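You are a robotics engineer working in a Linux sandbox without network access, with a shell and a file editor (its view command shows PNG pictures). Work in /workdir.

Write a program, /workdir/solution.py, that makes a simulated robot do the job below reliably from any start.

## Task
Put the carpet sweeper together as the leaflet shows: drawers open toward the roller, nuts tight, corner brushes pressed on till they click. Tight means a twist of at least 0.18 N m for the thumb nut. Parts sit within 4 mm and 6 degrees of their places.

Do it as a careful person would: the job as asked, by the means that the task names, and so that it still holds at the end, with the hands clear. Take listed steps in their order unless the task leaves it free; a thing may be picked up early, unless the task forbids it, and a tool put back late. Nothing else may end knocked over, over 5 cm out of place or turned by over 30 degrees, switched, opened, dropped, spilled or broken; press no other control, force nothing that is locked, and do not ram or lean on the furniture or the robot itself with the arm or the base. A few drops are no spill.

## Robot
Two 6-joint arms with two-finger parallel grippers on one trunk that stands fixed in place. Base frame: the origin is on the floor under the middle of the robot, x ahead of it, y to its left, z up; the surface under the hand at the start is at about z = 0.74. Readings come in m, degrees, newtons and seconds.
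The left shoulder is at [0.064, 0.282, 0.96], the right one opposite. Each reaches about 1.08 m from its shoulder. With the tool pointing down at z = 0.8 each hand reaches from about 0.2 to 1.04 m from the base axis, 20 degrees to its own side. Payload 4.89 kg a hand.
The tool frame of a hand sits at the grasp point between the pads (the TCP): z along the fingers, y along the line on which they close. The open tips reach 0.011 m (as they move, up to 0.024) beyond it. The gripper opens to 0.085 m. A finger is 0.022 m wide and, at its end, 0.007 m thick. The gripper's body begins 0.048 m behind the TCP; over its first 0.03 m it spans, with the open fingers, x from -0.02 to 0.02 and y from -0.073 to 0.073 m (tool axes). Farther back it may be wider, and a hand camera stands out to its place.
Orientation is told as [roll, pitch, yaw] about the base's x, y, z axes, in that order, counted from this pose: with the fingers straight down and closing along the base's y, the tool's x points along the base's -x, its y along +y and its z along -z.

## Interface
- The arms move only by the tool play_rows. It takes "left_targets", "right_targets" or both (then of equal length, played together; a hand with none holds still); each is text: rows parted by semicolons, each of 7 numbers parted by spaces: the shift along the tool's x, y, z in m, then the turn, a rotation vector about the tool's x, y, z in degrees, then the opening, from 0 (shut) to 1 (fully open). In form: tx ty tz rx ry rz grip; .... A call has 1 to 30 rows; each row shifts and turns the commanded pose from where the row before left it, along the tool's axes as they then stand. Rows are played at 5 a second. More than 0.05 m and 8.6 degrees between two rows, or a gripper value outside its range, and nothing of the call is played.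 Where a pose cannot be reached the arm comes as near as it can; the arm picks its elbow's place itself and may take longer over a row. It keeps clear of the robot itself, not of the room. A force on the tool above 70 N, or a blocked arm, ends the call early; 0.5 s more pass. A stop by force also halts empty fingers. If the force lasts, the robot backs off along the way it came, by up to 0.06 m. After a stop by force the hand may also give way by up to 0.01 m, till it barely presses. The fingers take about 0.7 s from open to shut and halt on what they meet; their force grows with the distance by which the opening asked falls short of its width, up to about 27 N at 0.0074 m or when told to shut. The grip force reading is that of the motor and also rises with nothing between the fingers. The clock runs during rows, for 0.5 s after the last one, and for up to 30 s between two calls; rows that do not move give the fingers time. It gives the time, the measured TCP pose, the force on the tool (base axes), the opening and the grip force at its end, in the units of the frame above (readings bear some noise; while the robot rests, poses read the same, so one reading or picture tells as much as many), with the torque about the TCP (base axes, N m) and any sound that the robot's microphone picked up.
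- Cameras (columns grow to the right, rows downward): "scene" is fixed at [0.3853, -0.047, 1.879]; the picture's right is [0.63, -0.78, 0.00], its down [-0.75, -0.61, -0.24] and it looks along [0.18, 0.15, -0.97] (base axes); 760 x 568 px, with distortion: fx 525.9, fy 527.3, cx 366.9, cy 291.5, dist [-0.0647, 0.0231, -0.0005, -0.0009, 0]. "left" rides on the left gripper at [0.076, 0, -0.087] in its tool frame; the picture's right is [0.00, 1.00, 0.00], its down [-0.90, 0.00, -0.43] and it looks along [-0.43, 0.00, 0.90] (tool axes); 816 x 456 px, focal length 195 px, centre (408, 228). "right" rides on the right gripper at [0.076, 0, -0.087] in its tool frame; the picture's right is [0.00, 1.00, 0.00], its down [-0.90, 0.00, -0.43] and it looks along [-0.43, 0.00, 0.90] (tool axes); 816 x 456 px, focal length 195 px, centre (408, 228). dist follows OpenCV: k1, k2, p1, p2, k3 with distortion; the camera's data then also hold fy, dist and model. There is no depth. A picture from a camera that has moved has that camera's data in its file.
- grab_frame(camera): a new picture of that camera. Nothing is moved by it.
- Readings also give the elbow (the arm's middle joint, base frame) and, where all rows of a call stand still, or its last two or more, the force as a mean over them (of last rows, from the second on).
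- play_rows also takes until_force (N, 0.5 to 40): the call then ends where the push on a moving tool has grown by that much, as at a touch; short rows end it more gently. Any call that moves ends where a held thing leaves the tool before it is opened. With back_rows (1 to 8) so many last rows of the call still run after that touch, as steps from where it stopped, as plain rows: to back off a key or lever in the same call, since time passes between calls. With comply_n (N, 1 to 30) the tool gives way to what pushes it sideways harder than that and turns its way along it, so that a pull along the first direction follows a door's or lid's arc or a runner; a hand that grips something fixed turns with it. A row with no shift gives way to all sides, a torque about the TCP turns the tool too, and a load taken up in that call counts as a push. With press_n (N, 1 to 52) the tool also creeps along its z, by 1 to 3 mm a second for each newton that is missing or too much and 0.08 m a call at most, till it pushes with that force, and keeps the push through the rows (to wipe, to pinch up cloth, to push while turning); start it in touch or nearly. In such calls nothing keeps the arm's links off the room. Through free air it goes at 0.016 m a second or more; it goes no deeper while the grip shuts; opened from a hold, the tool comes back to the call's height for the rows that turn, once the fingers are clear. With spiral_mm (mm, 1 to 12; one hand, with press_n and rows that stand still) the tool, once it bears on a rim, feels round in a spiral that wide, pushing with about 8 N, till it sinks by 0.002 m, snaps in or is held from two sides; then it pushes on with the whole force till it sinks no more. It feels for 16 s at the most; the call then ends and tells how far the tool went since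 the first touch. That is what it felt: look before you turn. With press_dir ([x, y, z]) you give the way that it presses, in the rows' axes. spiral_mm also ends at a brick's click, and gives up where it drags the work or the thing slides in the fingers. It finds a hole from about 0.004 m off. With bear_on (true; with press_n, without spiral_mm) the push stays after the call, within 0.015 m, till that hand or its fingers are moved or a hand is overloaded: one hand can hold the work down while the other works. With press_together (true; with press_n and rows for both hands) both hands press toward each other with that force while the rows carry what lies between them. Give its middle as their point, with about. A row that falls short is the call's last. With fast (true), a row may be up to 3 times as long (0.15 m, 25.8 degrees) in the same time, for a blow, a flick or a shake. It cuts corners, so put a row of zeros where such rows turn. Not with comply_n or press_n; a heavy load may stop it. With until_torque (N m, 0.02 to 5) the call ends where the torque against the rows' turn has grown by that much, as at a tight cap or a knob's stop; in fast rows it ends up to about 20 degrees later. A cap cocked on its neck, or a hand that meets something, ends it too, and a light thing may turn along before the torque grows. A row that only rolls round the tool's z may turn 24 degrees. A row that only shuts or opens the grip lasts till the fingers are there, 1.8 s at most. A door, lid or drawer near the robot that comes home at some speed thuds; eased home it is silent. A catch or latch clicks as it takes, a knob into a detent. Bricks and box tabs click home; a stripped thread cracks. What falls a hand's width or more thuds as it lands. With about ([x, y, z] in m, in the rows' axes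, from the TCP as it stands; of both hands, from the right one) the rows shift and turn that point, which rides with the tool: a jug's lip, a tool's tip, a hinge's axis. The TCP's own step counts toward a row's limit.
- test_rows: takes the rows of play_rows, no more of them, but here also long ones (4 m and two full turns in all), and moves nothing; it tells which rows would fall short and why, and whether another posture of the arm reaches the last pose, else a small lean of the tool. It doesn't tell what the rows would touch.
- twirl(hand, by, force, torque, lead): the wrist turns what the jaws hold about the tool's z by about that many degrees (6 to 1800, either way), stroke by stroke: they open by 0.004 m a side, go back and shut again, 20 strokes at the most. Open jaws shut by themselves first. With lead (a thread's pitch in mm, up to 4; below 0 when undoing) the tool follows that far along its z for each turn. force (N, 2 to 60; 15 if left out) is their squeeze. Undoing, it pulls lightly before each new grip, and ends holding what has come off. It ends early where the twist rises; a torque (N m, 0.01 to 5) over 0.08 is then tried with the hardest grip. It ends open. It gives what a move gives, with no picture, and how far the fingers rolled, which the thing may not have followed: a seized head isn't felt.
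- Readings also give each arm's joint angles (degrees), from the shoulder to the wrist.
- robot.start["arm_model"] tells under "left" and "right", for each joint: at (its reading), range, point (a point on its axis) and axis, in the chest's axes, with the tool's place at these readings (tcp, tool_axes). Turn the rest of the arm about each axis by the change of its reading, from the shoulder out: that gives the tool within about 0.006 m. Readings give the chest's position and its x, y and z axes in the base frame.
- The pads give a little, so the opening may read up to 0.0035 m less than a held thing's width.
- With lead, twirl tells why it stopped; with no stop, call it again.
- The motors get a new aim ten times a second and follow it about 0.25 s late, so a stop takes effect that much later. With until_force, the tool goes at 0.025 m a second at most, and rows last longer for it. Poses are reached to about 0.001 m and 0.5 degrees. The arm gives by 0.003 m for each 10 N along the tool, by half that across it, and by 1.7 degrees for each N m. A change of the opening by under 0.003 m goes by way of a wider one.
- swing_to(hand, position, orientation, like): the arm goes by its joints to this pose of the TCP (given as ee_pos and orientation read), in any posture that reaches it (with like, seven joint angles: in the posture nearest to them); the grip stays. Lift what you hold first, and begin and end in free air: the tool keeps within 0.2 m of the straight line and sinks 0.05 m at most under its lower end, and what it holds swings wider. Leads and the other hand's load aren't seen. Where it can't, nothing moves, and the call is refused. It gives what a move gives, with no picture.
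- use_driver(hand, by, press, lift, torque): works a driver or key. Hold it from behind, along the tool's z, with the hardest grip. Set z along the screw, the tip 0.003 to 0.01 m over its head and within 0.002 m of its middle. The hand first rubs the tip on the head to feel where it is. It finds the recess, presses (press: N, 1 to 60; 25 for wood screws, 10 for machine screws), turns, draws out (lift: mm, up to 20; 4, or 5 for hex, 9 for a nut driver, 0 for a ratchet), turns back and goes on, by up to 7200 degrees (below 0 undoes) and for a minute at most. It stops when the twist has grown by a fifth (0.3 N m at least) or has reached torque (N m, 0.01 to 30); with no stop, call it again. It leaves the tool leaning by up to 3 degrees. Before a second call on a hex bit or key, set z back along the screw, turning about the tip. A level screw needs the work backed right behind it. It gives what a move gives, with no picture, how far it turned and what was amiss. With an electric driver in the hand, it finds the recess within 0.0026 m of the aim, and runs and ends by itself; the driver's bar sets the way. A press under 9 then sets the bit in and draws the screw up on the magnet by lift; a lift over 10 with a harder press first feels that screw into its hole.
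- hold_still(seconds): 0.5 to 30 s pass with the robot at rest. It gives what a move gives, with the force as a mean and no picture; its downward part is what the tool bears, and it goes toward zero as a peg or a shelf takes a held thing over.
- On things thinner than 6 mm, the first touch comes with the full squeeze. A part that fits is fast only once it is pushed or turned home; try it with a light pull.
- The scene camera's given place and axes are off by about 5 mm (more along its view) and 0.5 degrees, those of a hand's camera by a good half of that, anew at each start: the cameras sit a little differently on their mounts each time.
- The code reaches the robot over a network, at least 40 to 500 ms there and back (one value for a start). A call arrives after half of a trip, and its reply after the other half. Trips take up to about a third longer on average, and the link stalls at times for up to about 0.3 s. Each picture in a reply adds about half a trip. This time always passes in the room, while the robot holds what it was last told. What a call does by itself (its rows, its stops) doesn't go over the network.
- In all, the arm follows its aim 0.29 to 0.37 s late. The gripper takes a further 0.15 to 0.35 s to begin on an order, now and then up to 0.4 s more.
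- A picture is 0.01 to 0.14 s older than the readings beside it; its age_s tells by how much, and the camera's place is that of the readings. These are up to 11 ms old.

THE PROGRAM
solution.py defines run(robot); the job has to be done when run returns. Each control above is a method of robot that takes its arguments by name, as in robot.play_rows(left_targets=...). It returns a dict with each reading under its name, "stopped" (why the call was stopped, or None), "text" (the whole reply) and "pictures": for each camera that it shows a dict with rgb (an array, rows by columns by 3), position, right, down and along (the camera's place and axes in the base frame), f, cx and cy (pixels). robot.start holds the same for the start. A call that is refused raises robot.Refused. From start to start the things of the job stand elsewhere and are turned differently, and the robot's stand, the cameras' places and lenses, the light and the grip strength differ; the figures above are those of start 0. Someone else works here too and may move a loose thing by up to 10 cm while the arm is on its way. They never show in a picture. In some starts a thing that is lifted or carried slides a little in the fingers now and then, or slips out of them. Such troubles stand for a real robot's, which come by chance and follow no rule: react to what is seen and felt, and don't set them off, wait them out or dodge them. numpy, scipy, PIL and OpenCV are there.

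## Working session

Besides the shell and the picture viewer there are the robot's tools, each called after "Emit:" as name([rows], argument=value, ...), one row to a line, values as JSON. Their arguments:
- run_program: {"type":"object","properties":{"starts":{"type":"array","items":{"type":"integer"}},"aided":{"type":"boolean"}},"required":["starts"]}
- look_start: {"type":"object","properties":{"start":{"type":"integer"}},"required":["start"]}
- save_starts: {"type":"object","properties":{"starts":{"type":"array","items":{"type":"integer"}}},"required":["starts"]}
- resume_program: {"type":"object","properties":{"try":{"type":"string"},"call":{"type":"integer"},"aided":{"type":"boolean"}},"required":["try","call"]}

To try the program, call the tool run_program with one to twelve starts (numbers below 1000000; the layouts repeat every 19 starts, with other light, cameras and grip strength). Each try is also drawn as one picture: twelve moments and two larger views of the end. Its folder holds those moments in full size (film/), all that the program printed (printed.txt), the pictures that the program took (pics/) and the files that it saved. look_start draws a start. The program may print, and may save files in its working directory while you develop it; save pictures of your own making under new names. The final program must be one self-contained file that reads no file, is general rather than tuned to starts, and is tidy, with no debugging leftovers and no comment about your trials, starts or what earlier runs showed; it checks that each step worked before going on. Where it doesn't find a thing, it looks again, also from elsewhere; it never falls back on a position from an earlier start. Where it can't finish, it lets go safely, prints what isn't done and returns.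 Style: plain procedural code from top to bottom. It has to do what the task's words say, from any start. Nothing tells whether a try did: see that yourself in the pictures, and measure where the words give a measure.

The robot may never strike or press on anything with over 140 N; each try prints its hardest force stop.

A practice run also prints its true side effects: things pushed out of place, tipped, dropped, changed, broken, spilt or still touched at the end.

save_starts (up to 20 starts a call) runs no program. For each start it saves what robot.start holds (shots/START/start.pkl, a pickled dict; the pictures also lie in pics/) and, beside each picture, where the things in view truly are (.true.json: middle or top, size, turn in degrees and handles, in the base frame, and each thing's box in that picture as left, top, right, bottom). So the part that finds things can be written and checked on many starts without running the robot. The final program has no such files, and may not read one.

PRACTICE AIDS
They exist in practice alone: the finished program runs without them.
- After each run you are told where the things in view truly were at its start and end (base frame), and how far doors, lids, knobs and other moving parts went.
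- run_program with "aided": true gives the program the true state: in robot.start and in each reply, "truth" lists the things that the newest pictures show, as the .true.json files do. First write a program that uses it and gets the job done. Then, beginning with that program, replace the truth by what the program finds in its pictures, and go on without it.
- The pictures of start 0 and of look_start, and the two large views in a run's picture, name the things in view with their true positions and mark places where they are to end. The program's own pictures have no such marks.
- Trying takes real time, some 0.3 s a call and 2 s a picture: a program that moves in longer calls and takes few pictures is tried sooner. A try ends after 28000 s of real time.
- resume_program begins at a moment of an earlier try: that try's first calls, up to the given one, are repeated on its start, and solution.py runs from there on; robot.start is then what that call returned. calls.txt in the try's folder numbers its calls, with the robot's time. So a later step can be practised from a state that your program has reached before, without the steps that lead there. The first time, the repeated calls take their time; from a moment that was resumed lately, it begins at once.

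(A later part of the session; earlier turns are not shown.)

View /workdir/v/a.png

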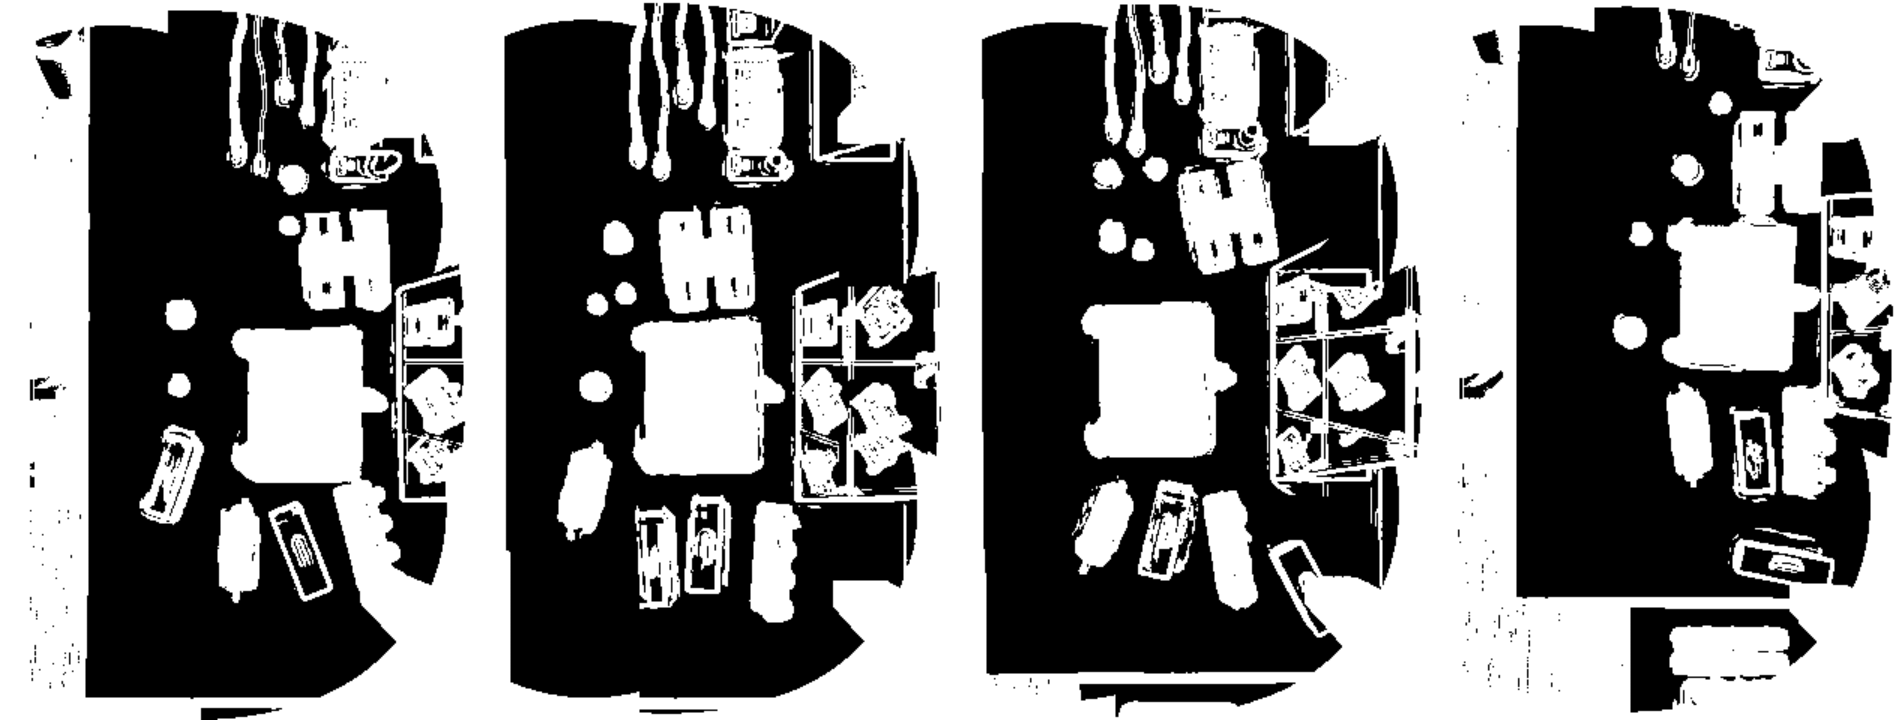

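```bash
cd /workdir && ls -la . src dev runs | head -100
```

```text
.:
total 72
drwxr-xr-x  9 agent agent  4096 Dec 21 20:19 .
drwxr-xr-x 22 root  root   4096 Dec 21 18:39 ..
drwxr-xr-x  2 agent agent  4096 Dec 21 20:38 dev
drwxr-xr-x  2 agent agent  4096 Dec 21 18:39 pics
drwxr-xr-x 15 agent agent  4096 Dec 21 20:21 runs
drwxr-xr-x 21 agent agent  4096 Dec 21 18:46 shots
-rw-r--r--  1 agent agent 24767 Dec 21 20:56 solution.py
drwxr-xr-x  2 agent agent  4096 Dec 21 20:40 src
drwxr-xr-x  3 agent agent  4096 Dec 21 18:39 start0
drwxr-xr-x  2 agent agent  4096 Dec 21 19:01 v

dev:
total 104
drwxr-xr-x 2 agent agent  4096 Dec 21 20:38 .
drwxr-xr-x 9 agent agent  4096 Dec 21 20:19 ..
-rw-r--r-- 1 agent agent   431 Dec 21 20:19 build.py
-rw-r--r-- 1 agent agent  1234 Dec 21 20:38 cal0.pkl
-rw-r--r-- 1 agent agent  2420 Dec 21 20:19 collect.py
-rw-r--r-- 1 agent agent  2040 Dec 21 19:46 exp2.py
-rw-r--r-- 1 agent agent  2499 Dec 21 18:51 explib.py
-rw-r--r-- 1 agent agent   726 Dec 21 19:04 g_shell.pkl
-rw-r--r-- 1 agent agent   781 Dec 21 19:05 g_shell2.pkl
-rw-r--r-- 1 agent agent   895 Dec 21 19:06 g_shell3.pkl
-rw-r--r-- 1 agent agent  3438 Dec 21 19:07 m_parts.py
-rw-r--r-- 1 agent agent  1995 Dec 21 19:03 m_shell.py
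-rw-r--r-- 1 agent agent  1969 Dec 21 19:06 m_shell2.py
-rw-r--r-- 1 agent agent   745 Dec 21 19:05 m_shell3.py
-rw-r--r-- 1 agent agent 23990 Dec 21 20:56 main.py
-rw-r--r-- 1 agent agent  4471 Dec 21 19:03 meas.py
-rw-r--r-- 1 agent agent   934 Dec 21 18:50 mont.py
-rw-r--r-- 1 agent agent  3784 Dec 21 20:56 off.py
-rw-r--r-- 1 agent agent  1069 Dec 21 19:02 ortho.py
-rw-r--r-- 1 agent agent   777 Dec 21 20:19 shim.py

runs:
total 60
drwxr-xr-x 15 agent agent 4096 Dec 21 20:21 .
drwxr-xr-x  9 agent agent 4096 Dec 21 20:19 ..
drwxr-xr-x  4 agent agent 4096 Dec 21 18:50 002_start0
drwxr-xr-x  4 agent agent 4096 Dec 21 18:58 003_start0
drwxr-xr-x  4 agent agent 4096 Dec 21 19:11 004_start0
drwxr-xr-x  4 agent agent 4096 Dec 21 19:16 005_start0
drwxr-xr-x  4 agent agent 4096 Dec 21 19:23 006_start0
drwxr-xr-x  4 agent agent 4096 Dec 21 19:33 007_start0
drwxr-xr-x  4 agent agent 4096 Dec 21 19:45 008_start0
drwxr-xr-x  4 agent agent 4096 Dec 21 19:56 009_start0
drwxr-xr-x  4 agent agent 4096 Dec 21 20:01 010_start0
drwxr-xr-x  4 agent agent 4096 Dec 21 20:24 011_start1
drwxr-xr-x  4 agent agent 4096 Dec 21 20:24 011_start10
drwxr-xr-x  4 agent agent 4096 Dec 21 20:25 011_start4
drwxr-xr-x  4 agent agent 4096 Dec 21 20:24 011_start9

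src:
total 40
drwxr-xr-x 2 agent agent  4096 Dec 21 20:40 .
drwxr-xr-x 9 agent agent  4096 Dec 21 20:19 ..
-rw-r--r-- 1 agent agent  2164 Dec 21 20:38 10_base.py
-rw-r--r-- 1 agent agent 17722 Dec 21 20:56 20_vision.py
-rw-r--r-- 1 agent agent  4104 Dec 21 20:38 30_motion.py
```

```bash
cd /workdir && cat src/10_base.py src/20_vision.py
```

```text
"""Puts the carpet sweeper together: drawers, roller, wheels, plates, thumb nuts, corner brushes.

Lengths are in mm and angles in degrees; heights count from the table. A pose is a 4 x 4 matrix.
A hand's frame has z up along the fingers, y along the line on which they close, and the camera
on its -x side. Every part's frame is laid so that the fingers close along its y.
"""
import cv2
import numpy as np
from scipy.spatial.transform import Rotation

FULL_OPENING = 85.0
SHOULDERS = {"left": (64, 282), "right": (64, -282)}
WRIST_RANGE = 168
LOOKOUT_HEIGHT = 285

job = {"table": 740.0}


class Trouble(Exception):
    """Something that keeps a step from going on."""


# ---------------------------------------------------------------- poses

def pose(x=0.0, y=0.0, z=0.0, yaw=0.0, pitch=0.0, roll=0.0):
    result = np.eye(4)
    result[:3, :3] = Rotation.from_euler("xyz", [roll, pitch, yaw], degrees=True).as_matrix()
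    result[:3, 3] = x, y, z
    return result


def numbers(frame):
    """x, y, z, yaw, pitch and roll of a pose."""
    roll, pitch, yaw = Rotation.from_matrix(frame[:3, :3]).as_euler("xyz", degrees=True)
    return np.array([*frame[:3, 3], yaw, pitch, roll])


def nudge(change):
    """The pose made of a shift and a rotation vector."""
    result = np.eye(4)
    result[:3, :3] = Rotation.from_rotvec(change[3:6], degrees=True).as_matrix()
    result[:3, 3] = change[:3]
    return result


def change_between(first, second):
    """The shift and rotation vector from one pose to another, along the first one's axes."""
    step = np.linalg.inv(first) @ second
    return np.r_[step[:3, 3], Rotation.from_matrix(step[:3, :3]).as_rotvec(degrees=True)]


def place(frame, points):
    return np.asarray(points, float) @ frame[:3, :3].T + frame[:3, 3]


def raised(frame, rise):
    return pose(z=rise) @ frame


def at_height(frame, z):
    return raised(frame, z - frame[2, 3])


def apart(first, second):
    """The level distance between two poses."""
    return float(np.linalg.norm(first[:2, 3] - second[:2, 3]))


def wrapped(angle):
    return (angle + 180) % 360 - 180


CAMERA_MOUNT = pose(-76.3, 0, 86.7, 90, 0, 180 - 25.445)


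# ---------------------------------------------------------------- the things

def box(xs, ys, zs):
    return np.array([(x, y, z) for x in xs for y in ys for z in zs], float)


def disc(radius, heights, x=0.0, y=0.0):
    turn = np.radians(np.arange(0, 360, 10))
    return np.array([(x + radius * np.cos(a), y + radius * np.sin(a), z) for z in heights for a in turn])


def both(value):
    return -value, value


RIM = 38.8
HALF_TURNS = [pose(), pose(yaw=180)]
ANY_TURNS = [pose(yaw=yaw) for yaw in range(0, 360, 15)]

# How each thing looks:
#   colour   weights on red, green and blue under which it stands out from the table
#   solids   convex bodies that make up its outline, trusted only above the height "lowest"; holes likewise
#   edge     height of its clearest edges; repeat: the turn after which it looks the same
#   rests    heights at which its frame may lie
LOOKS = {
    "shell": dict(colour=(1.6, -3.2, 1.6), lowest=RIM - 0.1, edge=RIM, repeat=360, rests=[0], holes=[],
                  solids=[box(both(133.65), both(93.65), (0, RIM))] + [disc(18.75, (0, RIM), x, -112) for x in both(115)]),
    "drawer": dict(colour=(0.8, 0.8, 0.8), lowest=0, edge=35, repeat=180, rests=[0], holes=[],
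                   solids=[box(both(82.75), both(26.85), [34.9])]),
    "roller": dict(colour=(0, 2, -2), lowest=-9, edge=3, repeat=180, rests=[24], holes=[],
                   solids=[np.vstack([box(both(71.5), both(26.6), both(2)), box(both(71.5), both(15.5), [22.5])]),
                           disc(3, both(97))[:, [2, 0, 1]]]),
    "wheel": dict(colour=(-3.8, 0, 2.6), lowest=-99, edge=4, repeat=180, rests=[34], holes=[],
                  solids=[np.vstack([disc(26.8, both(5)), disc(24, both(7.9))])[:, [0, 2, 1]]]),
    "plate": dict(colour=(-1.6, 0, 1.6), lowest=6.9, edge=7, repeat=180, rests=[10, 0],
                  solids=[box(both(93.75), both(28.85), (0, 7))],
                  holes=[box((31.4 * side, 88.5 * side), both(11.65), [7]) for side in both(1)] + [disc(3.8, [7])]),
    "nut": dict(colour=(0, 2, -2), lowest=0, edge=11, repeat=0, rests=[0],
                solids=[disc(12.2, [13])], holes=[disc(3.2, [13])]),
    "brush": dict(colour=(0, 2, -2), lowest=0, edge=19, repeat=0, rests=[0],
                  solids=[disc(22.5, [20])], holes=[disc(9.5, [18.5])]),
}

# How each part is handled, in the order of the leaflet:
#   slots    its places in the shell's frame (x along the roller, y toward the handle)
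#   entry    how far above its slot it is still clear of the shell
#   bulk     the room that it takes
#   grasps   hand poses in its frame; turns: the turns that make no difference to it
#   width    the opening at which it is held, between those for taking it and for letting it go
PARTS = {
    "drawer": dict(slots=[pose(0, 61.7, 3.5), pose(0, -61.7, 3.5, 180)], entry=40,
                   bulk=box(both(83), both(27), (0, 35)), turns=[pose()],
                   grasps=[pose(0, 0, 61, yaw) for yaw in (0, 180)], take=30, width=8.1, leave=22),
    "roller": dict(slots=[pose(0, 0, 33.5)], entry=15,
                   bulk=box(both(97), both(27), both(24)), turns=HALF_TURNS,
                   grasps=[pose(x, 0, 29.5) for x in (0, 25, -25)], take=46, width=31.6, leave=42),
    "wheel": dict(slots=[pose(x, y, 34) for x in both(107) for y in both(60)], entry=15,
                  bulk=box(both(27), both(9), both(27)),
                  turns=[half @ pose(pitch=pitch) for half in HALF_TURNS for pitch in (0, -12, 12, -24, 24)],
                  grasps=[pose(z=35.5)], take=32, width=16, leave=26),
    "plate": dict(slots=[pose(x, 0, RIM, 90) for x in both(107)], entry=27,
                  bulk=box(both(94), both(29), (0, 7)), turns=HALF_TURNS,
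                  grasps=[pose(x, 0, 20.3) for x in (44, -44)], take=74, width=58, leave=66),
    "nut": dict(slots=[pose(x, 0, RIM + 7) for x in both(107)], entry=18,
                bulk=disc(13, (0, 13)), turns=ANY_TURNS,
                grasps=[pose(z=25.5)], take=44, width=24.6, leave=37),
    "brush": dict(slots=[pose(x, -112, RIM, 90) for x in both(115)], entry=16,
                  bulk=disc(23, (0, 22)), turns=ANY_TURNS,
                  grasps=[pose(z=31)], take=64, width=45, leave=54),
}


def gripper_solids(opening):
    """The gripper as convex solids in the hand's frame, a little larger than it is."""
    gap, tip = opening / 2 - 0.8, -tip_reach(opening) - 1
    solids = [np.vstack([box(both(17), both(24), [51]), box(both(36), both(40), [75])])]
    links = [((12, gap, gap + 10, tip), (12, gap, gap + 18, tip + 40)),
             ((13, gap + 8, gap + 32, tip + 42), (15, 30, 73, 82)),
             ((21, gap - 1, gap + 16, tip + 38), (21, 4, 24, 75))]
    for side in both(1):
        for link in links:
            solids.append(np.vstack([box(both(x), (side * inner, side * outer), [z]) for x, inner, outer, z in link]))
    return solids


# ---------------------------------------------------------------- pictures

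def hand_of(picture):
    """The hand's pose when the picture was taken, freed of the offset between camera data and readings."""
    return pose(*(-picture["arm"]["bias"] - [0, 0, job["table"]])) @ picture["hand"]


def camera_of(picture):
    return hand_of(picture) @ picture["arm"]["mount"]


def project(picture, points):
    """Pixels of points, and the points in the camera's axes."""
    seen = place(np.linalg.inv(camera_of(picture)), points)
    return picture["f"] * seen[..., :2] / np.maximum(seen[..., 2:], 1) + picture["centre"], seen


def sample(image, pixels):
    pixels = np.clip(pixels, -9999, 9999).astype(np.float32)
    return cv2.remap(image, pixels[..., 0], pixels[..., 1], cv2.INTER_LINEAR)


def masked(picture, solids):
    """The picture with what the solids hide marked as not free."""
    free = picture["free"].copy()
    for solid in solids:
        pixels, seen = project(picture, solid)
        if seen[:, 2].min() > 5:
            cv2.fillConvexPoly(free, cv2.convexHull(np.round(pixels).astype(np.int32)), 0)
    return {**picture, "free": free}


def grab(arm):
    """A new picture of the hand's camera, scaled so that the table reads 1 in every colour."""
    shot = job["robot"].grab_frame(camera=arm["name"])["pictures"][arm["name"]]
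    camera = pose(*1000 * np.array(shot["position"]))
    camera[:3, :3] = Rotation.from_matrix(np.c_[shot["right"], shot["down"], shot["along"]]).as_matrix()
    image = shot["rgb"].astype(np.float32)
    picture = {"arm": arm, "hand": camera @ np.linalg.inv(CAMERA_MOUNT), "f": shot["f"],
               "centre": np.array([shot["cx"], shot["cy"]]) - 0.5,
               "free": np.pad(np.ones(np.subtract(image.shape[:2], 2), np.float32), 1)}
    arm["pictures"] += 1
    arm["bias"] += np.clip((hand_of(picture) - read_pose(arm))[:3, 3], -2, 2) / min(arm["pictures"], 12)
    picture = masked(picture, [place(hand_of(picture), solid) for solid in gripper_solids(read_opening(arm))])
    colours = image[::3, ::3][picture["free"][::3, ::3] > 0]
    greyish = (colours.min(1) > 0.55 * colours.max(1)) & (colours.max(1) > 0.6 * np.median(colours.max(1)))
    picture["image"] = image / (np.median(colours[greyish] if greyish.any() else colours, axis=0) + 1e-3)
    return picture


def standing_out(image, kind):
    """How much more each pixel has of the thing's colour than the table has."""
    return (image - 1) @ np.float32(LOOKS[kind]["colour"])


# ---------------------------------------------------------------- fitting outlines

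def outline(picture, solids, frame, lowest):
    """Points on the outline of joined convex solids as the camera sees it, and outward pixel normals."""
    eye = camera_of(picture)[:3, 3]

    def flat(own):
        points = place(frame, own)
        return 100 * (points[:, :2] - eye[:2]) / np.maximum(eye[2] - points[:, 2:], 1)

    hulls = [solid[cv2.convexHull(flat(solid).astype(np.float32), returnPoints=False)[:, 0]] for solid in solids]
    points, tangents = [np.zeros((0, 3))], [np.zeros((0, 3))]
    for hull in hulls:
        sides = np.roll(hull, -1, 0) - hull
        counts = np.maximum(1, np.round(np.linalg.norm(sides, axis=1) / 3)).astype(int)
        which = np.repeat(np.arange(len(hull)), counts)
        share = np.concatenate([(np.arange(count) + 0.5) / count for count in counts])
        own = hull[which] + share[:, None] * sides[which]
        keep = own[:, 2] >= lowest
        for other in hulls:
            if other is not hull:
                corners = flat(other)
                ways = np.roll(corners, -1, 0) - corners
                inward = ways[:, ::-1] * [-1, 1] / (np.linalg.norm(ways, axis=1, keepdims=True) + 1e-9)
                keep &= ((flat(own)[:, None] - corners) * inward).sum(2).min(1) < -1
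        points.append(place(frame, own[keep]))
        tangents.append(sides[which][keep] @ frame[:3, :3].T)
    points, tangents = np.vstack(points), np.vstack(tangents)
    along = project(picture, points + 0.01 * tangents)[0] - project(picture, points)[0]
    return points, along[:, ::-1] * [-1, 1] / (np.linalg.norm(along, axis=1, keepdims=True) + 1e-12)


def edges(picture, kind, frame, span):
    """Looks for the edge within span pixels of each visible point of the thing's outline.

    Gives rows of: the point (3), the pixels that it moves outward per mm of shift (3),
    the edge's offset in pixels, its strength, and how much the colour inside it stands out.
    """
    look = LOOKS[kind]
    outer, inner = (outline(picture, look[key], frame, look["lowest"]) for key in ("solids", "holes"))
    points, normals = np.vstack([outer[0], inner[0]]), np.vstack([outer[1], -inner[1]])
    if not len(points):
        return np.zeros((0, 9))
    pixels, seen = project(picture, points)
    steps = np.arange(-span - 1.5, span + 1.51, 0.5)
    line = pixels[:, None] + steps[:, None] * normals[:, None]
    beside = normals[:, None, ::-1] * [-1, 1]
    profile = standing_out(sum(sample(picture["image"], line + shift * beside) for shift in (-0.8, 0, 0.8)) / 3, kind)
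    free = sample(picture["free"], line) > 0.99
    fall = (profile[:, :-4] - profile[:, 4:]) * free[:, 2:-2]
    before, here, after = fall[:, :-2], fall[:, 1:-1], fall[:, 2:]
    peaks = np.where((here >= before) & (here > after), here, 0)
    best = np.arange(len(points)), (peaks * np.exp(-0.5 * (steps[3:-3] / span) ** 2)).argmax(1)
    bend = np.minimum(before[best] - 2 * here[best] + after[best], -1e-6)
    offset = steps[3:-3][best[1]] + np.clip(0.25 * (before[best] - after[best]) / bend, -0.5, 0.5)
    pull = np.c_[normals, -(normals * seen[:, :2]).sum(1) / seen[:, 2]] * picture["f"] / seen[:, 2:]
    rows = np.c_[points, pull @ camera_of(picture)[:3, :3].T, offset, peaks[best], profile[best]]
    return rows[free[:, abs(steps) <= 2].all(1) & (seen[:, 2] > 20)]


def leverage(found, frame):
    """How the outline points move outward as the frame shifts along, and turns about, its own axes."""
    axes, pull = frame[:3, :3], found[:, 3:6]
    return np.c_[pull @ axes, np.radians(np.cross(found[:, :3] - frame[:3, 3], pull) @ axes)]


def agreement(pictures, kind, frame):
    """The share of the visible outline at which the pictures show an edge of the thing's colour."""
    found = np.vstack([edges(picture, kind, frame, 2) for picture in pictures])
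    good = (abs(found[:, 6]) < 1.3) & (found[:, 7] > 0.1) & (found[:, 8] > 0.15)
    return float(good.sum() / max(len(found), 20))


def fit(pictures, kind, frame, leeway, spans=(5, 5, 3, 3, 2, 1.5, 1.5), mount_leeway=None):
    """Moves a thing's frame, within its leeway, till its outline lies on the pictures' edges.

    With mount_leeway the place of the camera on its hand is corrected too.
    """
    arm, first_frame = pictures[0]["arm"], frame
    first_mount = arm["mount"]
    leeway = np.maximum(np.r_[leeway, np.zeros(6) if mount_leeway is None else mount_leeway], 1e-4)
    change = np.zeros(12)
    for span in spans:
        stiffness, force = np.diag(leeway ** -2.0), -change / leeway ** 2
        for picture in pictures:
            found = edges(picture, kind, frame, span)
            slopes = np.c_[leverage(found, frame), -leverage(found, camera_of(picture))]
            weighted = slopes.T * np.clip(found[:, 7] / 0.12 - 0.5, 0, 1) / (1 + (3 * found[:, 6] / span) ** 2)
            stiffness, force = stiffness + weighted @ slopes, force + weighted @ found[:, 6]
        change += np.linalg.solve(stiffness, force)
        frame = first_frame @ nudge(change[:6])
        if mount_leeway is not None:
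            arm["mount"] = first_mount @ nudge(change[6:])
    return frame


def fit_level(pictures, kind, frame):
    """Fits a thing that lies level at a known height."""
    return fit(pictures, kind, frame, [6, 6, 0, 0, 0, 4 if LOOKS[kind]["repeat"] else 0])


# ---------------------------------------------------------------- searching the table

CELL = 3.0


def table_grid(centre, radius, z):
    """Points CELL apart, at one height, on the part of the working area that lies near the centre."""
    xs = np.arange(max(200, centre[0] - radius), min(1150, centre[0] + radius), CELL)
    ys = np.arange(max(-720, centre[1] - radius), min(720, centre[1] + radius), CELL)
    return np.dstack([*np.meshgrid(xs, ys), np.full((len(ys), len(xs)), z)])


def seen_from_above(picture, grid):
    """The picture laid out on a grid, and how well it shows each cell, from 0 to 1."""
    pixels, seen = project(picture, grid)
    steepness = (camera_of(picture)[2, 3] - grid[..., 2]) / np.linalg.norm(seen, axis=2)
    free = cv2.erode(np.float32((sample(picture["free"], pixels) > 0.99) & (seen[..., 2] > 20)), np.ones((5, 5)))
    return sample(picture["image"], pixels), np.float32(free * np.clip(2.5 * (steepness - 0.55), 0, 1) ** 2)


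def slopes_of(values):
    smooth = cv2.GaussianBlur(np.float32(values), (0, 0), 0.9)
    return np.stack([cv2.Sobel(smooth, -1, 1, 0, scale=0.125), cv2.Sobel(smooth, -1, 0, 1, scale=0.125)])


def footprint(kind, yaw, size):
    """The thing seen from above on a square of 2 size + 1 cells."""
    fine = np.zeros((4 * (2 * size + 1),) * 2, np.uint8)
    for key, shade in ("solids", 255), ("holes", 0):
        for solid in LOOKS[kind][key]:
            corners = 4 * (place(pose(yaw=yaw), solid)[:, :2] / CELL + size) + 1.5
            cv2.fillConvexPoly(fine, cv2.convexHull(np.round(corners).astype(np.int32)), shade)
    return cv2.resize(fine, None, fx=0.25, fy=0.25, interpolation=cv2.INTER_AREA) / np.float32(255)


def likely_places(pictures, kind, centre, radius, count):
    """The poses near the centre at which the table, seen from above, best matches the thing's footprint."""
    look = LOOKS[kind]
    size = int(np.linalg.norm(np.vstack(look["solids"])[:, :2], axis=1).max() / CELL) + 4
    grid = table_grid(centre, radius + size * CELL, look["rests"][0] + look["edge"])
    field, total = np.zeros((3, *grid.shape[:2]), np.float32), np.zeros(grid.shape[:2], np.float32)
    for picture in pictures:
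        image, weight = seen_from_above(picture, grid)
        shade = np.maximum(standing_out(image, kind), -0.1)
        slopes = slopes_of(shade)
        field += weight * np.stack([*slopes / np.sqrt((slopes ** 2).sum(0) + 0.06 ** 2), np.clip(shade / 0.4, 0, 1)])
        total += weight
    field /= np.maximum(total, 0.3)
    yaws, scores = np.arange(0, max(look["repeat"], 1), 4), []
    for yaw in yaws:
        shape = footprint(kind, yaw, size)
        rims = slopes_of(shape)
        patterns = *rims / np.linalg.norm(rims, axis=0).sum(), shape / shape.sum()
        across, along, filled = (cv2.filter2D(layer, -1, pattern, borderType=cv2.BORDER_CONSTANT)
                                 for layer, pattern in zip(field, patterns))
        scores.append((across + along) * np.sqrt(np.maximum(filled, 0)))
    best, turn = np.max(scores, 0), np.argmax(scores, 0)
    best[np.linalg.norm(grid[..., :2] - centre[:2], axis=2) > radius] = 0
    places = []
    while len(places) < count and best.max() > 0.15:
        cell = np.unravel_index(best.argmax(), best.shape)
        places.append(pose(*grid[cell][:2], look["rests"][0], yaws[turn[cell]]))
        best[np.linalg.norm(grid - grid[cell], axis=2) < 22] = 0
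    return places


def find(pictures, kind, centre, radius, count):
    """The things of a kind that the pictures show near the centre, the best seen first."""
    found = []
    for rough in likely_places(pictures, kind, centre, radius, count):
        views = [picture for picture in pictures if len(edges(picture, kind, rough, 2)) >= 20]
        views = sorted(views, key=lambda picture: apart(camera_of(picture), rough))[:2]
        if len(views) < min(2, len(pictures)):
            continue
        fits = [fit_level(views, kind, at_height(rough, z)) for z in LOOKS[kind]["rests"]]
        frame = max(fits, key=lambda frame: agreement(views, kind, frame))
        shares = [agreement([view], kind, frame) for view in views]
        if max(shares) > 0.66 and min(shares) > 0.4:
            found.append((np.mean(shares), frame))
    frames = []
    for _, frame in sorted(found, key=lambda pair: -pair[0]):
        if all(apart(frame, other) > 15 for other in frames):
            frames.append(frame)
    return frames


def clutter(pictures, grid):
    """1 at the cells of a grid that aren't seen to be bare table."""
    marks, total = np.zeros(grid.shape[:2]), np.zeros(grid.shape[:2])
    for picture in pictures:
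        image, weight = seen_from_above(picture, grid)
        grey = image.mean(2)
        odd = (np.ptp(image, axis=2) > 0.2 * grey) | (grey < 0.45) | (np.linalg.norm(slopes_of(grey), axis=0) > 0.045)
        marks, total = marks + weight * odd, total + weight
    return np.uint8((marks > 0.4 * total) | (total < 0.1))
```

```bash
cd /workdir && cat src/30_motion.py dev/build.py dev/shim.py dev/off.py dev/collect.py
```

```text
# ---------------------------------------------------------------- moving the hands

def read_pose(arm):
    reply, name = job["reply"], arm["name"]
    roll, pitch, yaw = reply[name + "_orientation"]
    position = 1000 * np.array(reply[name + "_ee_pos"]) - [0, 0, job["table"]]
    return pose(*position, yaw, pitch, roll)


def read_opening(arm):
    return 1000 * job["reply"][arm["name"] + "_opening"]


def new_arm(name):
    arm = {"name": name, "side": np.sign(SHOULDERS[name][1]), "mount": CAMERA_MOUNT, "bias": np.zeros(3), "pictures": 0}
    arm["aim"] = read_pose(arm)
    arm["opening"] = min(FULL_OPENING, read_opening(arm))
    return arm


def tip_reach(opening):
    """How far the fingertips stand beyond the tool point."""
    return float(np.interp(opening, [0, 12, 25, 42, 59, 72, 85], [24, 24.2, 23.8, 22.3, 19.1, 15.6, 10.8]))


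def wrist_turn(arm, frame):
    """How far the wrist stands from the middle of its range at this pose of the hand."""
    x, y, _, yaw = numbers(frame)[:4]
    shoulder = SHOULDERS[arm["name"]]
    return wrapped(yaw - np.degrees(np.arctan2(y - shoulder[1], x - shoulder[0])))


def rows_along(arm, goals, stride, sweep=7.5):
    """Rows that lead the hand through the goals, turning the way that the wrist's range allows."""
    rows, here = [], arm["aim"]
    for goal in goals:
        first, last = numbers(here), numbers(goal)
        swing = wrist_turn(arm, goal) - wrist_turn(arm, here)
        last[3] = first[3] + swing + wrapped(last[3] - first[3] - swing)
        span = last - first
        count = int(max(np.linalg.norm(span[:3]) / stride, np.linalg.norm(span[3:]) / sweep)) + 1
        for index in range(1, count + 1):
            there = pose(*(first + span * index / count))
            rows.append(change_between(here, there) * [-0.001, 0.001, -0.001, -1, 1, -1])
            here = there
    return rows


def targets(arm, rows):
    grip = arm["opening"] / FULL_OPENING
    text = "; ".join(" ".join(f"{value:.6f}" for value in [*row, grip]) for row in rows)
    return {arm["name"] + "_targets": text}


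def play(arm, rows, **options):
    job["reply"] = job["robot"].play_rows(**targets(arm, rows), **options)
    return job["reply"]


def move(arm, *goals, stride=40, **options):
    """Moves the hand through the goals. Returns why it was stopped on the way, or None."""
    rows = rows_along(arm, goals, stride)
    for first in range(0, len(rows), 30):
        stopped = play(arm, rows[first:first + 30], **options)["stopped"]
        if stopped:
            arm["aim"] = read_pose(arm)
            return stopped
    miss = change_between(goals[-1], read_pose(arm))
    astray = np.linalg.norm(miss[:3]) > 4 or np.linalg.norm(miss[3:]) > 2.5
    arm["aim"] = goals[-1] @ nudge(miss * (1 if astray else 0.25))
    return None


def in_reach(arm, *goals):
    rows = rows_along(arm, goals, 100, 25)
    return "short" not in job["robot"].test_rows(**targets(arm, rows))["text"]


def travel(arm, goal, height):
    """Goes to the goal by way of the given height. Sideways it goes on the robot's side of both ends."""
    here = arm["aim"]
    start, end = at_height(here, max(height, here[2, 3])), at_height(goal, max(height, goal[2, 3]))
    way = [start] if start[2, 3] > here[2, 3] + 1 else []
    ahead = end[0, 3] - start[0, 3]
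    if abs(ahead) > 30 and abs(end[1, 3] - start[1, 3]) > 60 and min(start[2, 3], end[2, 3]) < LOOKOUT_HEIGHT - 5:
        way.append(pose(x=-ahead) @ end if ahead > 0 else pose(x=ahead) @ start)
    way += [end, goal] if end[2, 3] > goal[2, 3] + 1 else [goal]
    if not in_reach(arm, *way):
        raise Trouble(f"the {arm['name']} hand can't reach {np.round(goal[:3, 3])}")
    stopped = move(arm, *way)
    if stopped:
        raise Trouble(f"the {arm['name']} hand was {stopped}")


def set_opening(arm, opening):
    """Opens or shuts the fingers and returns the opening that they came to."""
    arm["opening"] = opening
    play(arm, [np.zeros(6)] * 2)
    return read_opening(arm)


def park(arm):
    travel(arm, pose(450, 480 * arm["side"], LOOKOUT_HEIGHT + 15), LOOKOUT_HEIGHT)
import sys,glob
mode=sys.argv[1] if len(sys.argv)>1 else 'dev'
if mode=='collect': fs=['src/10_base.py','src/30_motion.py','dev/collect.py','dev/shim.py']
else: fs=sorted(glob.glob('src/*.py'))+([] if mode=='final' else sys.argv[2:]+['dev/shim.py'])
open('solution.py','w').write(''.join(open(f).read() for f in fs))
if mode!='collect': open('dev/main.py','w').write(''.join(open(f).read() for f in sorted(glob.glob('src/*.py'))))


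# ======== development shim (not part of the final program)
import pickle as _pickle, traceback as _tb
_run = run
class _Rec:
    def __init__(s, r):
        s._r = r; s.start = r.start; s.Refused = r.Refused; s.log = [('start', {}, s._strip(r.start))]
    def _strip(s, d):
        d = dict(d)
        if 'pictures' in d: d['pictures'] = {k: {a: b for a, b in v.items() if a != 'rgb'} for k, v in d['pictures'].items()}
        return d
    def __getattr__(s, n):
        def f(**kw):
            r = getattr(s._r, n)(**kw); s.log.append((n, kw, s._strip(r))); return r
        return f
def run(robot):
    rec = _Rec(robot)
    try: _run(rec)
    except Exception: print(_tb.format_exc())
    finally: _pickle.dump((rec.log, globals().get('_tags')), open('log.pkl', 'wb'))
"""offline helpers: load logged pictures through main.grab"""
import sys,pickle,glob,numpy as np,cv2,os
sys.path.insert(0,'/workdir/dev')
import main as M
np.set_printoptions(precision=2,suppress=True,linewidth=200)
class Fake:
    def grab_frame(s,camera): return {'pictures':{camera:s.shot}}
def mk(arm,shot,read):
    f=Fake(); f.shot=shot; M.job.update(robot=f,reply=read)
    return M.grab(arm)
def load(d):
    log,tags=pickle.load(open(d+'/log.pkl','rb')); M.job['reply']=log[0][2]
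    A={n:M.new_arm(n) for n in('left','right')}; P={}; last=log[0][2]
    files=sorted(glob.glob(d+'/pics/*.png'),key=lambda f:int(os.path.basename(f).split('_')[0])); files=[f for f in files if not os.path.basename(f).startswith('000')]; k=0
    for i,(n,kw,r) in enumerate(log):
        if 'left_ee_pos' in r: last=r
        if n=='grab_frame':
            h=kw['camera']; s=dict(r['pictures'][h]); s['rgb']=cv2.imread(files[k])[:,:,::-1]; 
            P[i]=mk(A[h],s,last); P[i]['file']=files[k]; P[i]['opening']=last[h+'_opening']*1000; k+=1
    return A,P,tags,log
def old(f,A):
    p=pickle.load(open(f,'rb')); r=p['read']
    h=min(('left','right'),key=lambda h:np.linalg.norm(p['position']-r[h+'_ee_pos']))
    M.job['reply']=r
    if h not in A: A[h]=M.new_arm(h)
    q=mk(A[h],p,r); q['file']=f; q['opening']=r[h+'_opening']*1000; return q
def draw(p,items=(),crop=None,sc=2,mask=True,size=None):
    im=np.clip((p['image'][:,:,::-1]*.5)**.8*255,0,255).astype(np.uint8)
    im=cv2.resize(im,None,fx=sc,fy=sc,interpolation=cv2.INTER_CUBIC)
    if mask:
        cs,_=cv2.findContours(cv2.resize(np.uint8(p['free']),None,fx=sc,fy=sc,interpolation=cv2.INTER_NEAREST),cv2.RETR_LIST,cv2.CHAIN_APPROX_SIMPLE); cv2.drawContours(im,cs,-1,(255,0,255),1)
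    c=None
    for kind,F in items:
        e=M.edges(p,kind,F,2)
        if len(e)==0: continue
        uv=M.project(p,e[:,:3])[0]; c=uv.mean(0) if c is None else c
        for (u,v),r in zip(uv,e):
            cv2.circle(im,(int((u+.5)*sc),int((v+.5)*sc)),1,(0,255,0) if r[7]>.1 and abs(r[6])<1.3 and r[8]>.15 else (255,255,0),-1)
    if size is not None:
        c=(408,228) if c is None else c
        x=int(np.clip(c[0]-size[0]/2,0,816-size[0])); y=int(np.clip(c[1]-size[1]/2,0,456-size[1])); crop=(x,y,x+size[0],y+size[1])
    if crop: im=im[int(crop[1]*sc):int(crop[3]*sc),int(crop[0]*sc):int(crop[2]*sc)]
    im=np.ascontiguousarray(im); cv2.putText(im,p.get('label') or '/'.join(p['file'].split('/')[-3:]),(3,12),0,.4,(255,255,255),1)
    return im
def sheet(ims,cols,out='v/a.png'):
    h=max(i.shape[0] for i in ims); w=max(i.shape[1] for i in ims)
    W=np.zeros((h*((len(ims)+cols-1)//cols),w*cols,3),np.uint8)
    for k,i in enumerate(ims): W[(k//cols)*h:(k//cols)*h+i.shape[0],(k%cols)*w:(k%cols)*w+i.shape[1]]=i
    cv2.imwrite(out,W)

def calib(A,P,tags):
    for h in A:
        V=[(P[i],T) for t,i,T in tags if t=='calib' and P[i]['arm']['name']==h]
        S=V[0][1]; V=[v for v,_ in V]
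        F=M.fit(V,'shell',S,[8,8,.3,0,0,3],(10,10,6,6,4,3,2,2,1.5,1.5),[3,3,3,.6,.6,.6])
    for p in P.values(): remask(p)
    return F
def remask(p):
    p['free'][1:-1,1:-1]=1; p['free']=M.masked(p,[M.place(M.hand_of(p),s) for s in M.gripper_solids(p['opening'])])['free']
def start0():
    A={}; V=[old(f,A) for f in sorted(glob.glob('/workdir/runs/003_start0/s*.pkl')+glob.glob('/workdir/runs/002_start0/a*.pkl')+glob.glob('/workdir/runs/00[5-9]_start0/*[eg].pkl')+glob.glob('/workdir/runs/010_start0/*[eg].pkl'))]
    S=M.pose(461.5,17,0,3.24)
    F=M.fit([v for v in V if v['arm']['name']=='left' and ('003' in v['file'])],'shell',S,[8,8,.3,0,0,3],(6,6,4,3,2,2,1.5,1.5),[3,3,3,.6,.6,.6])
    G=M.fit([v for v in V if v['arm']['name']=='right'],'shell',F,[.2,.2,0,0,0,.05],(6,6,4,3,2,2,1.5,1.5),[3,3,3,.6,.6,.6])
    return A,F


_tags = []
def snap(arm, tag, truth=None):
    r = job['robot'].grab_frame(camera=arm['name'])
    _tags.append((tag, len(job['robot'].log) - 1, truth))
    for t in r.get('truth') or []:
        L = TR.setdefault(t['name'], [])
        if not any(np.linalg.norm(np.subtract(t['centre'], u['centre'])) < .02 for u in L): L.append(t)
TR = {}
def view_pose(target, yaw, pitch, dist):
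    H = pose(yaw=yaw, pitch=pitch)
    ray = H[:3, :3] @ [np.sin(np.radians(4)), 0, -np.cos(np.radians(4))]
    return pose(*(np.array(target) - dist * ray - H[:3, :3] @ CAMERA_MOUNT[:3, 3]), yaw, pitch)
def best(arm, H):
    return min((H, H @ pose(yaw=180)), key=lambda G: abs(wrist_turn(arm, G)))
def run(robot):
    job.update(robot=robot, reply=robot.start)
    A = {n: new_arm(n) for n in ('left', 'right')}
    park(A['left'])
    for n in ('right', 'left'):
        arm = A[n]
        for x, y in ((500, 270), (760, 290), (760, 0), (500, 0)):
            travel(arm, pose(x, y * arm['side'], LOOKOUT_HEIGHT), LOOKOUT_HEIGHT); snap(arm, 'survey')
        s = TR['sweeper shell'][0]
        S = pose(*(1000 * np.array(s['centre'][:2])), 0, s['yaw']) @ pose(y=-10)
        n0 = -wrist_turn(arm, at_height(pose(*S[:3, 3]), 0))
        for yaw, pitch, dist in ((-100, 20, 200), (-80, -10, 210), (-20, 0, 170), (20, 20, 210), (80, -10, 210), (100, 10, 170)):
            try: travel(arm, view_pose([*S[:2, 3], 38], n0 + yaw, pitch, dist), 110)
            except Trouble as e: print(e); continue
            snap(arm, 'calib', S)
        for name, kind, dyaw, w in ((('axle plate', 'plate', 90, 72), ('thumb nut', 'nut', None, 45), ('corner brush', 'brush', None, 64)) if n == 'right' else (('dust drawer', 'drawer', 0, 30), ('brush roller', 'roller', 90, 45), ('sweeper wheel', 'wheel', 0, 32))):
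            for t in TR.get(name, [])[:2]:
                P = pose(*(1000 * np.array(t['centre'][:2])), 0, 0 if dyaw is None else t['yaw'] + dyaw)
                H = at_height(best(arm, P), 130)
                arm['opening'] = w
                try:
                    travel(arm, H, 130); snap(arm, kind, P)
                    if kind == 'drawer':
                        for sgn in (1, -1):
                            travel(arm, at_height(H, 150) @ pose(x=40, y=85 * sgn), 150); snap(arm, 'side', P)
                except Trouble as e: print(e)
        arm['opening'] = 85
        park(arm)
    _tags.append(('truth', 0, TR))
```

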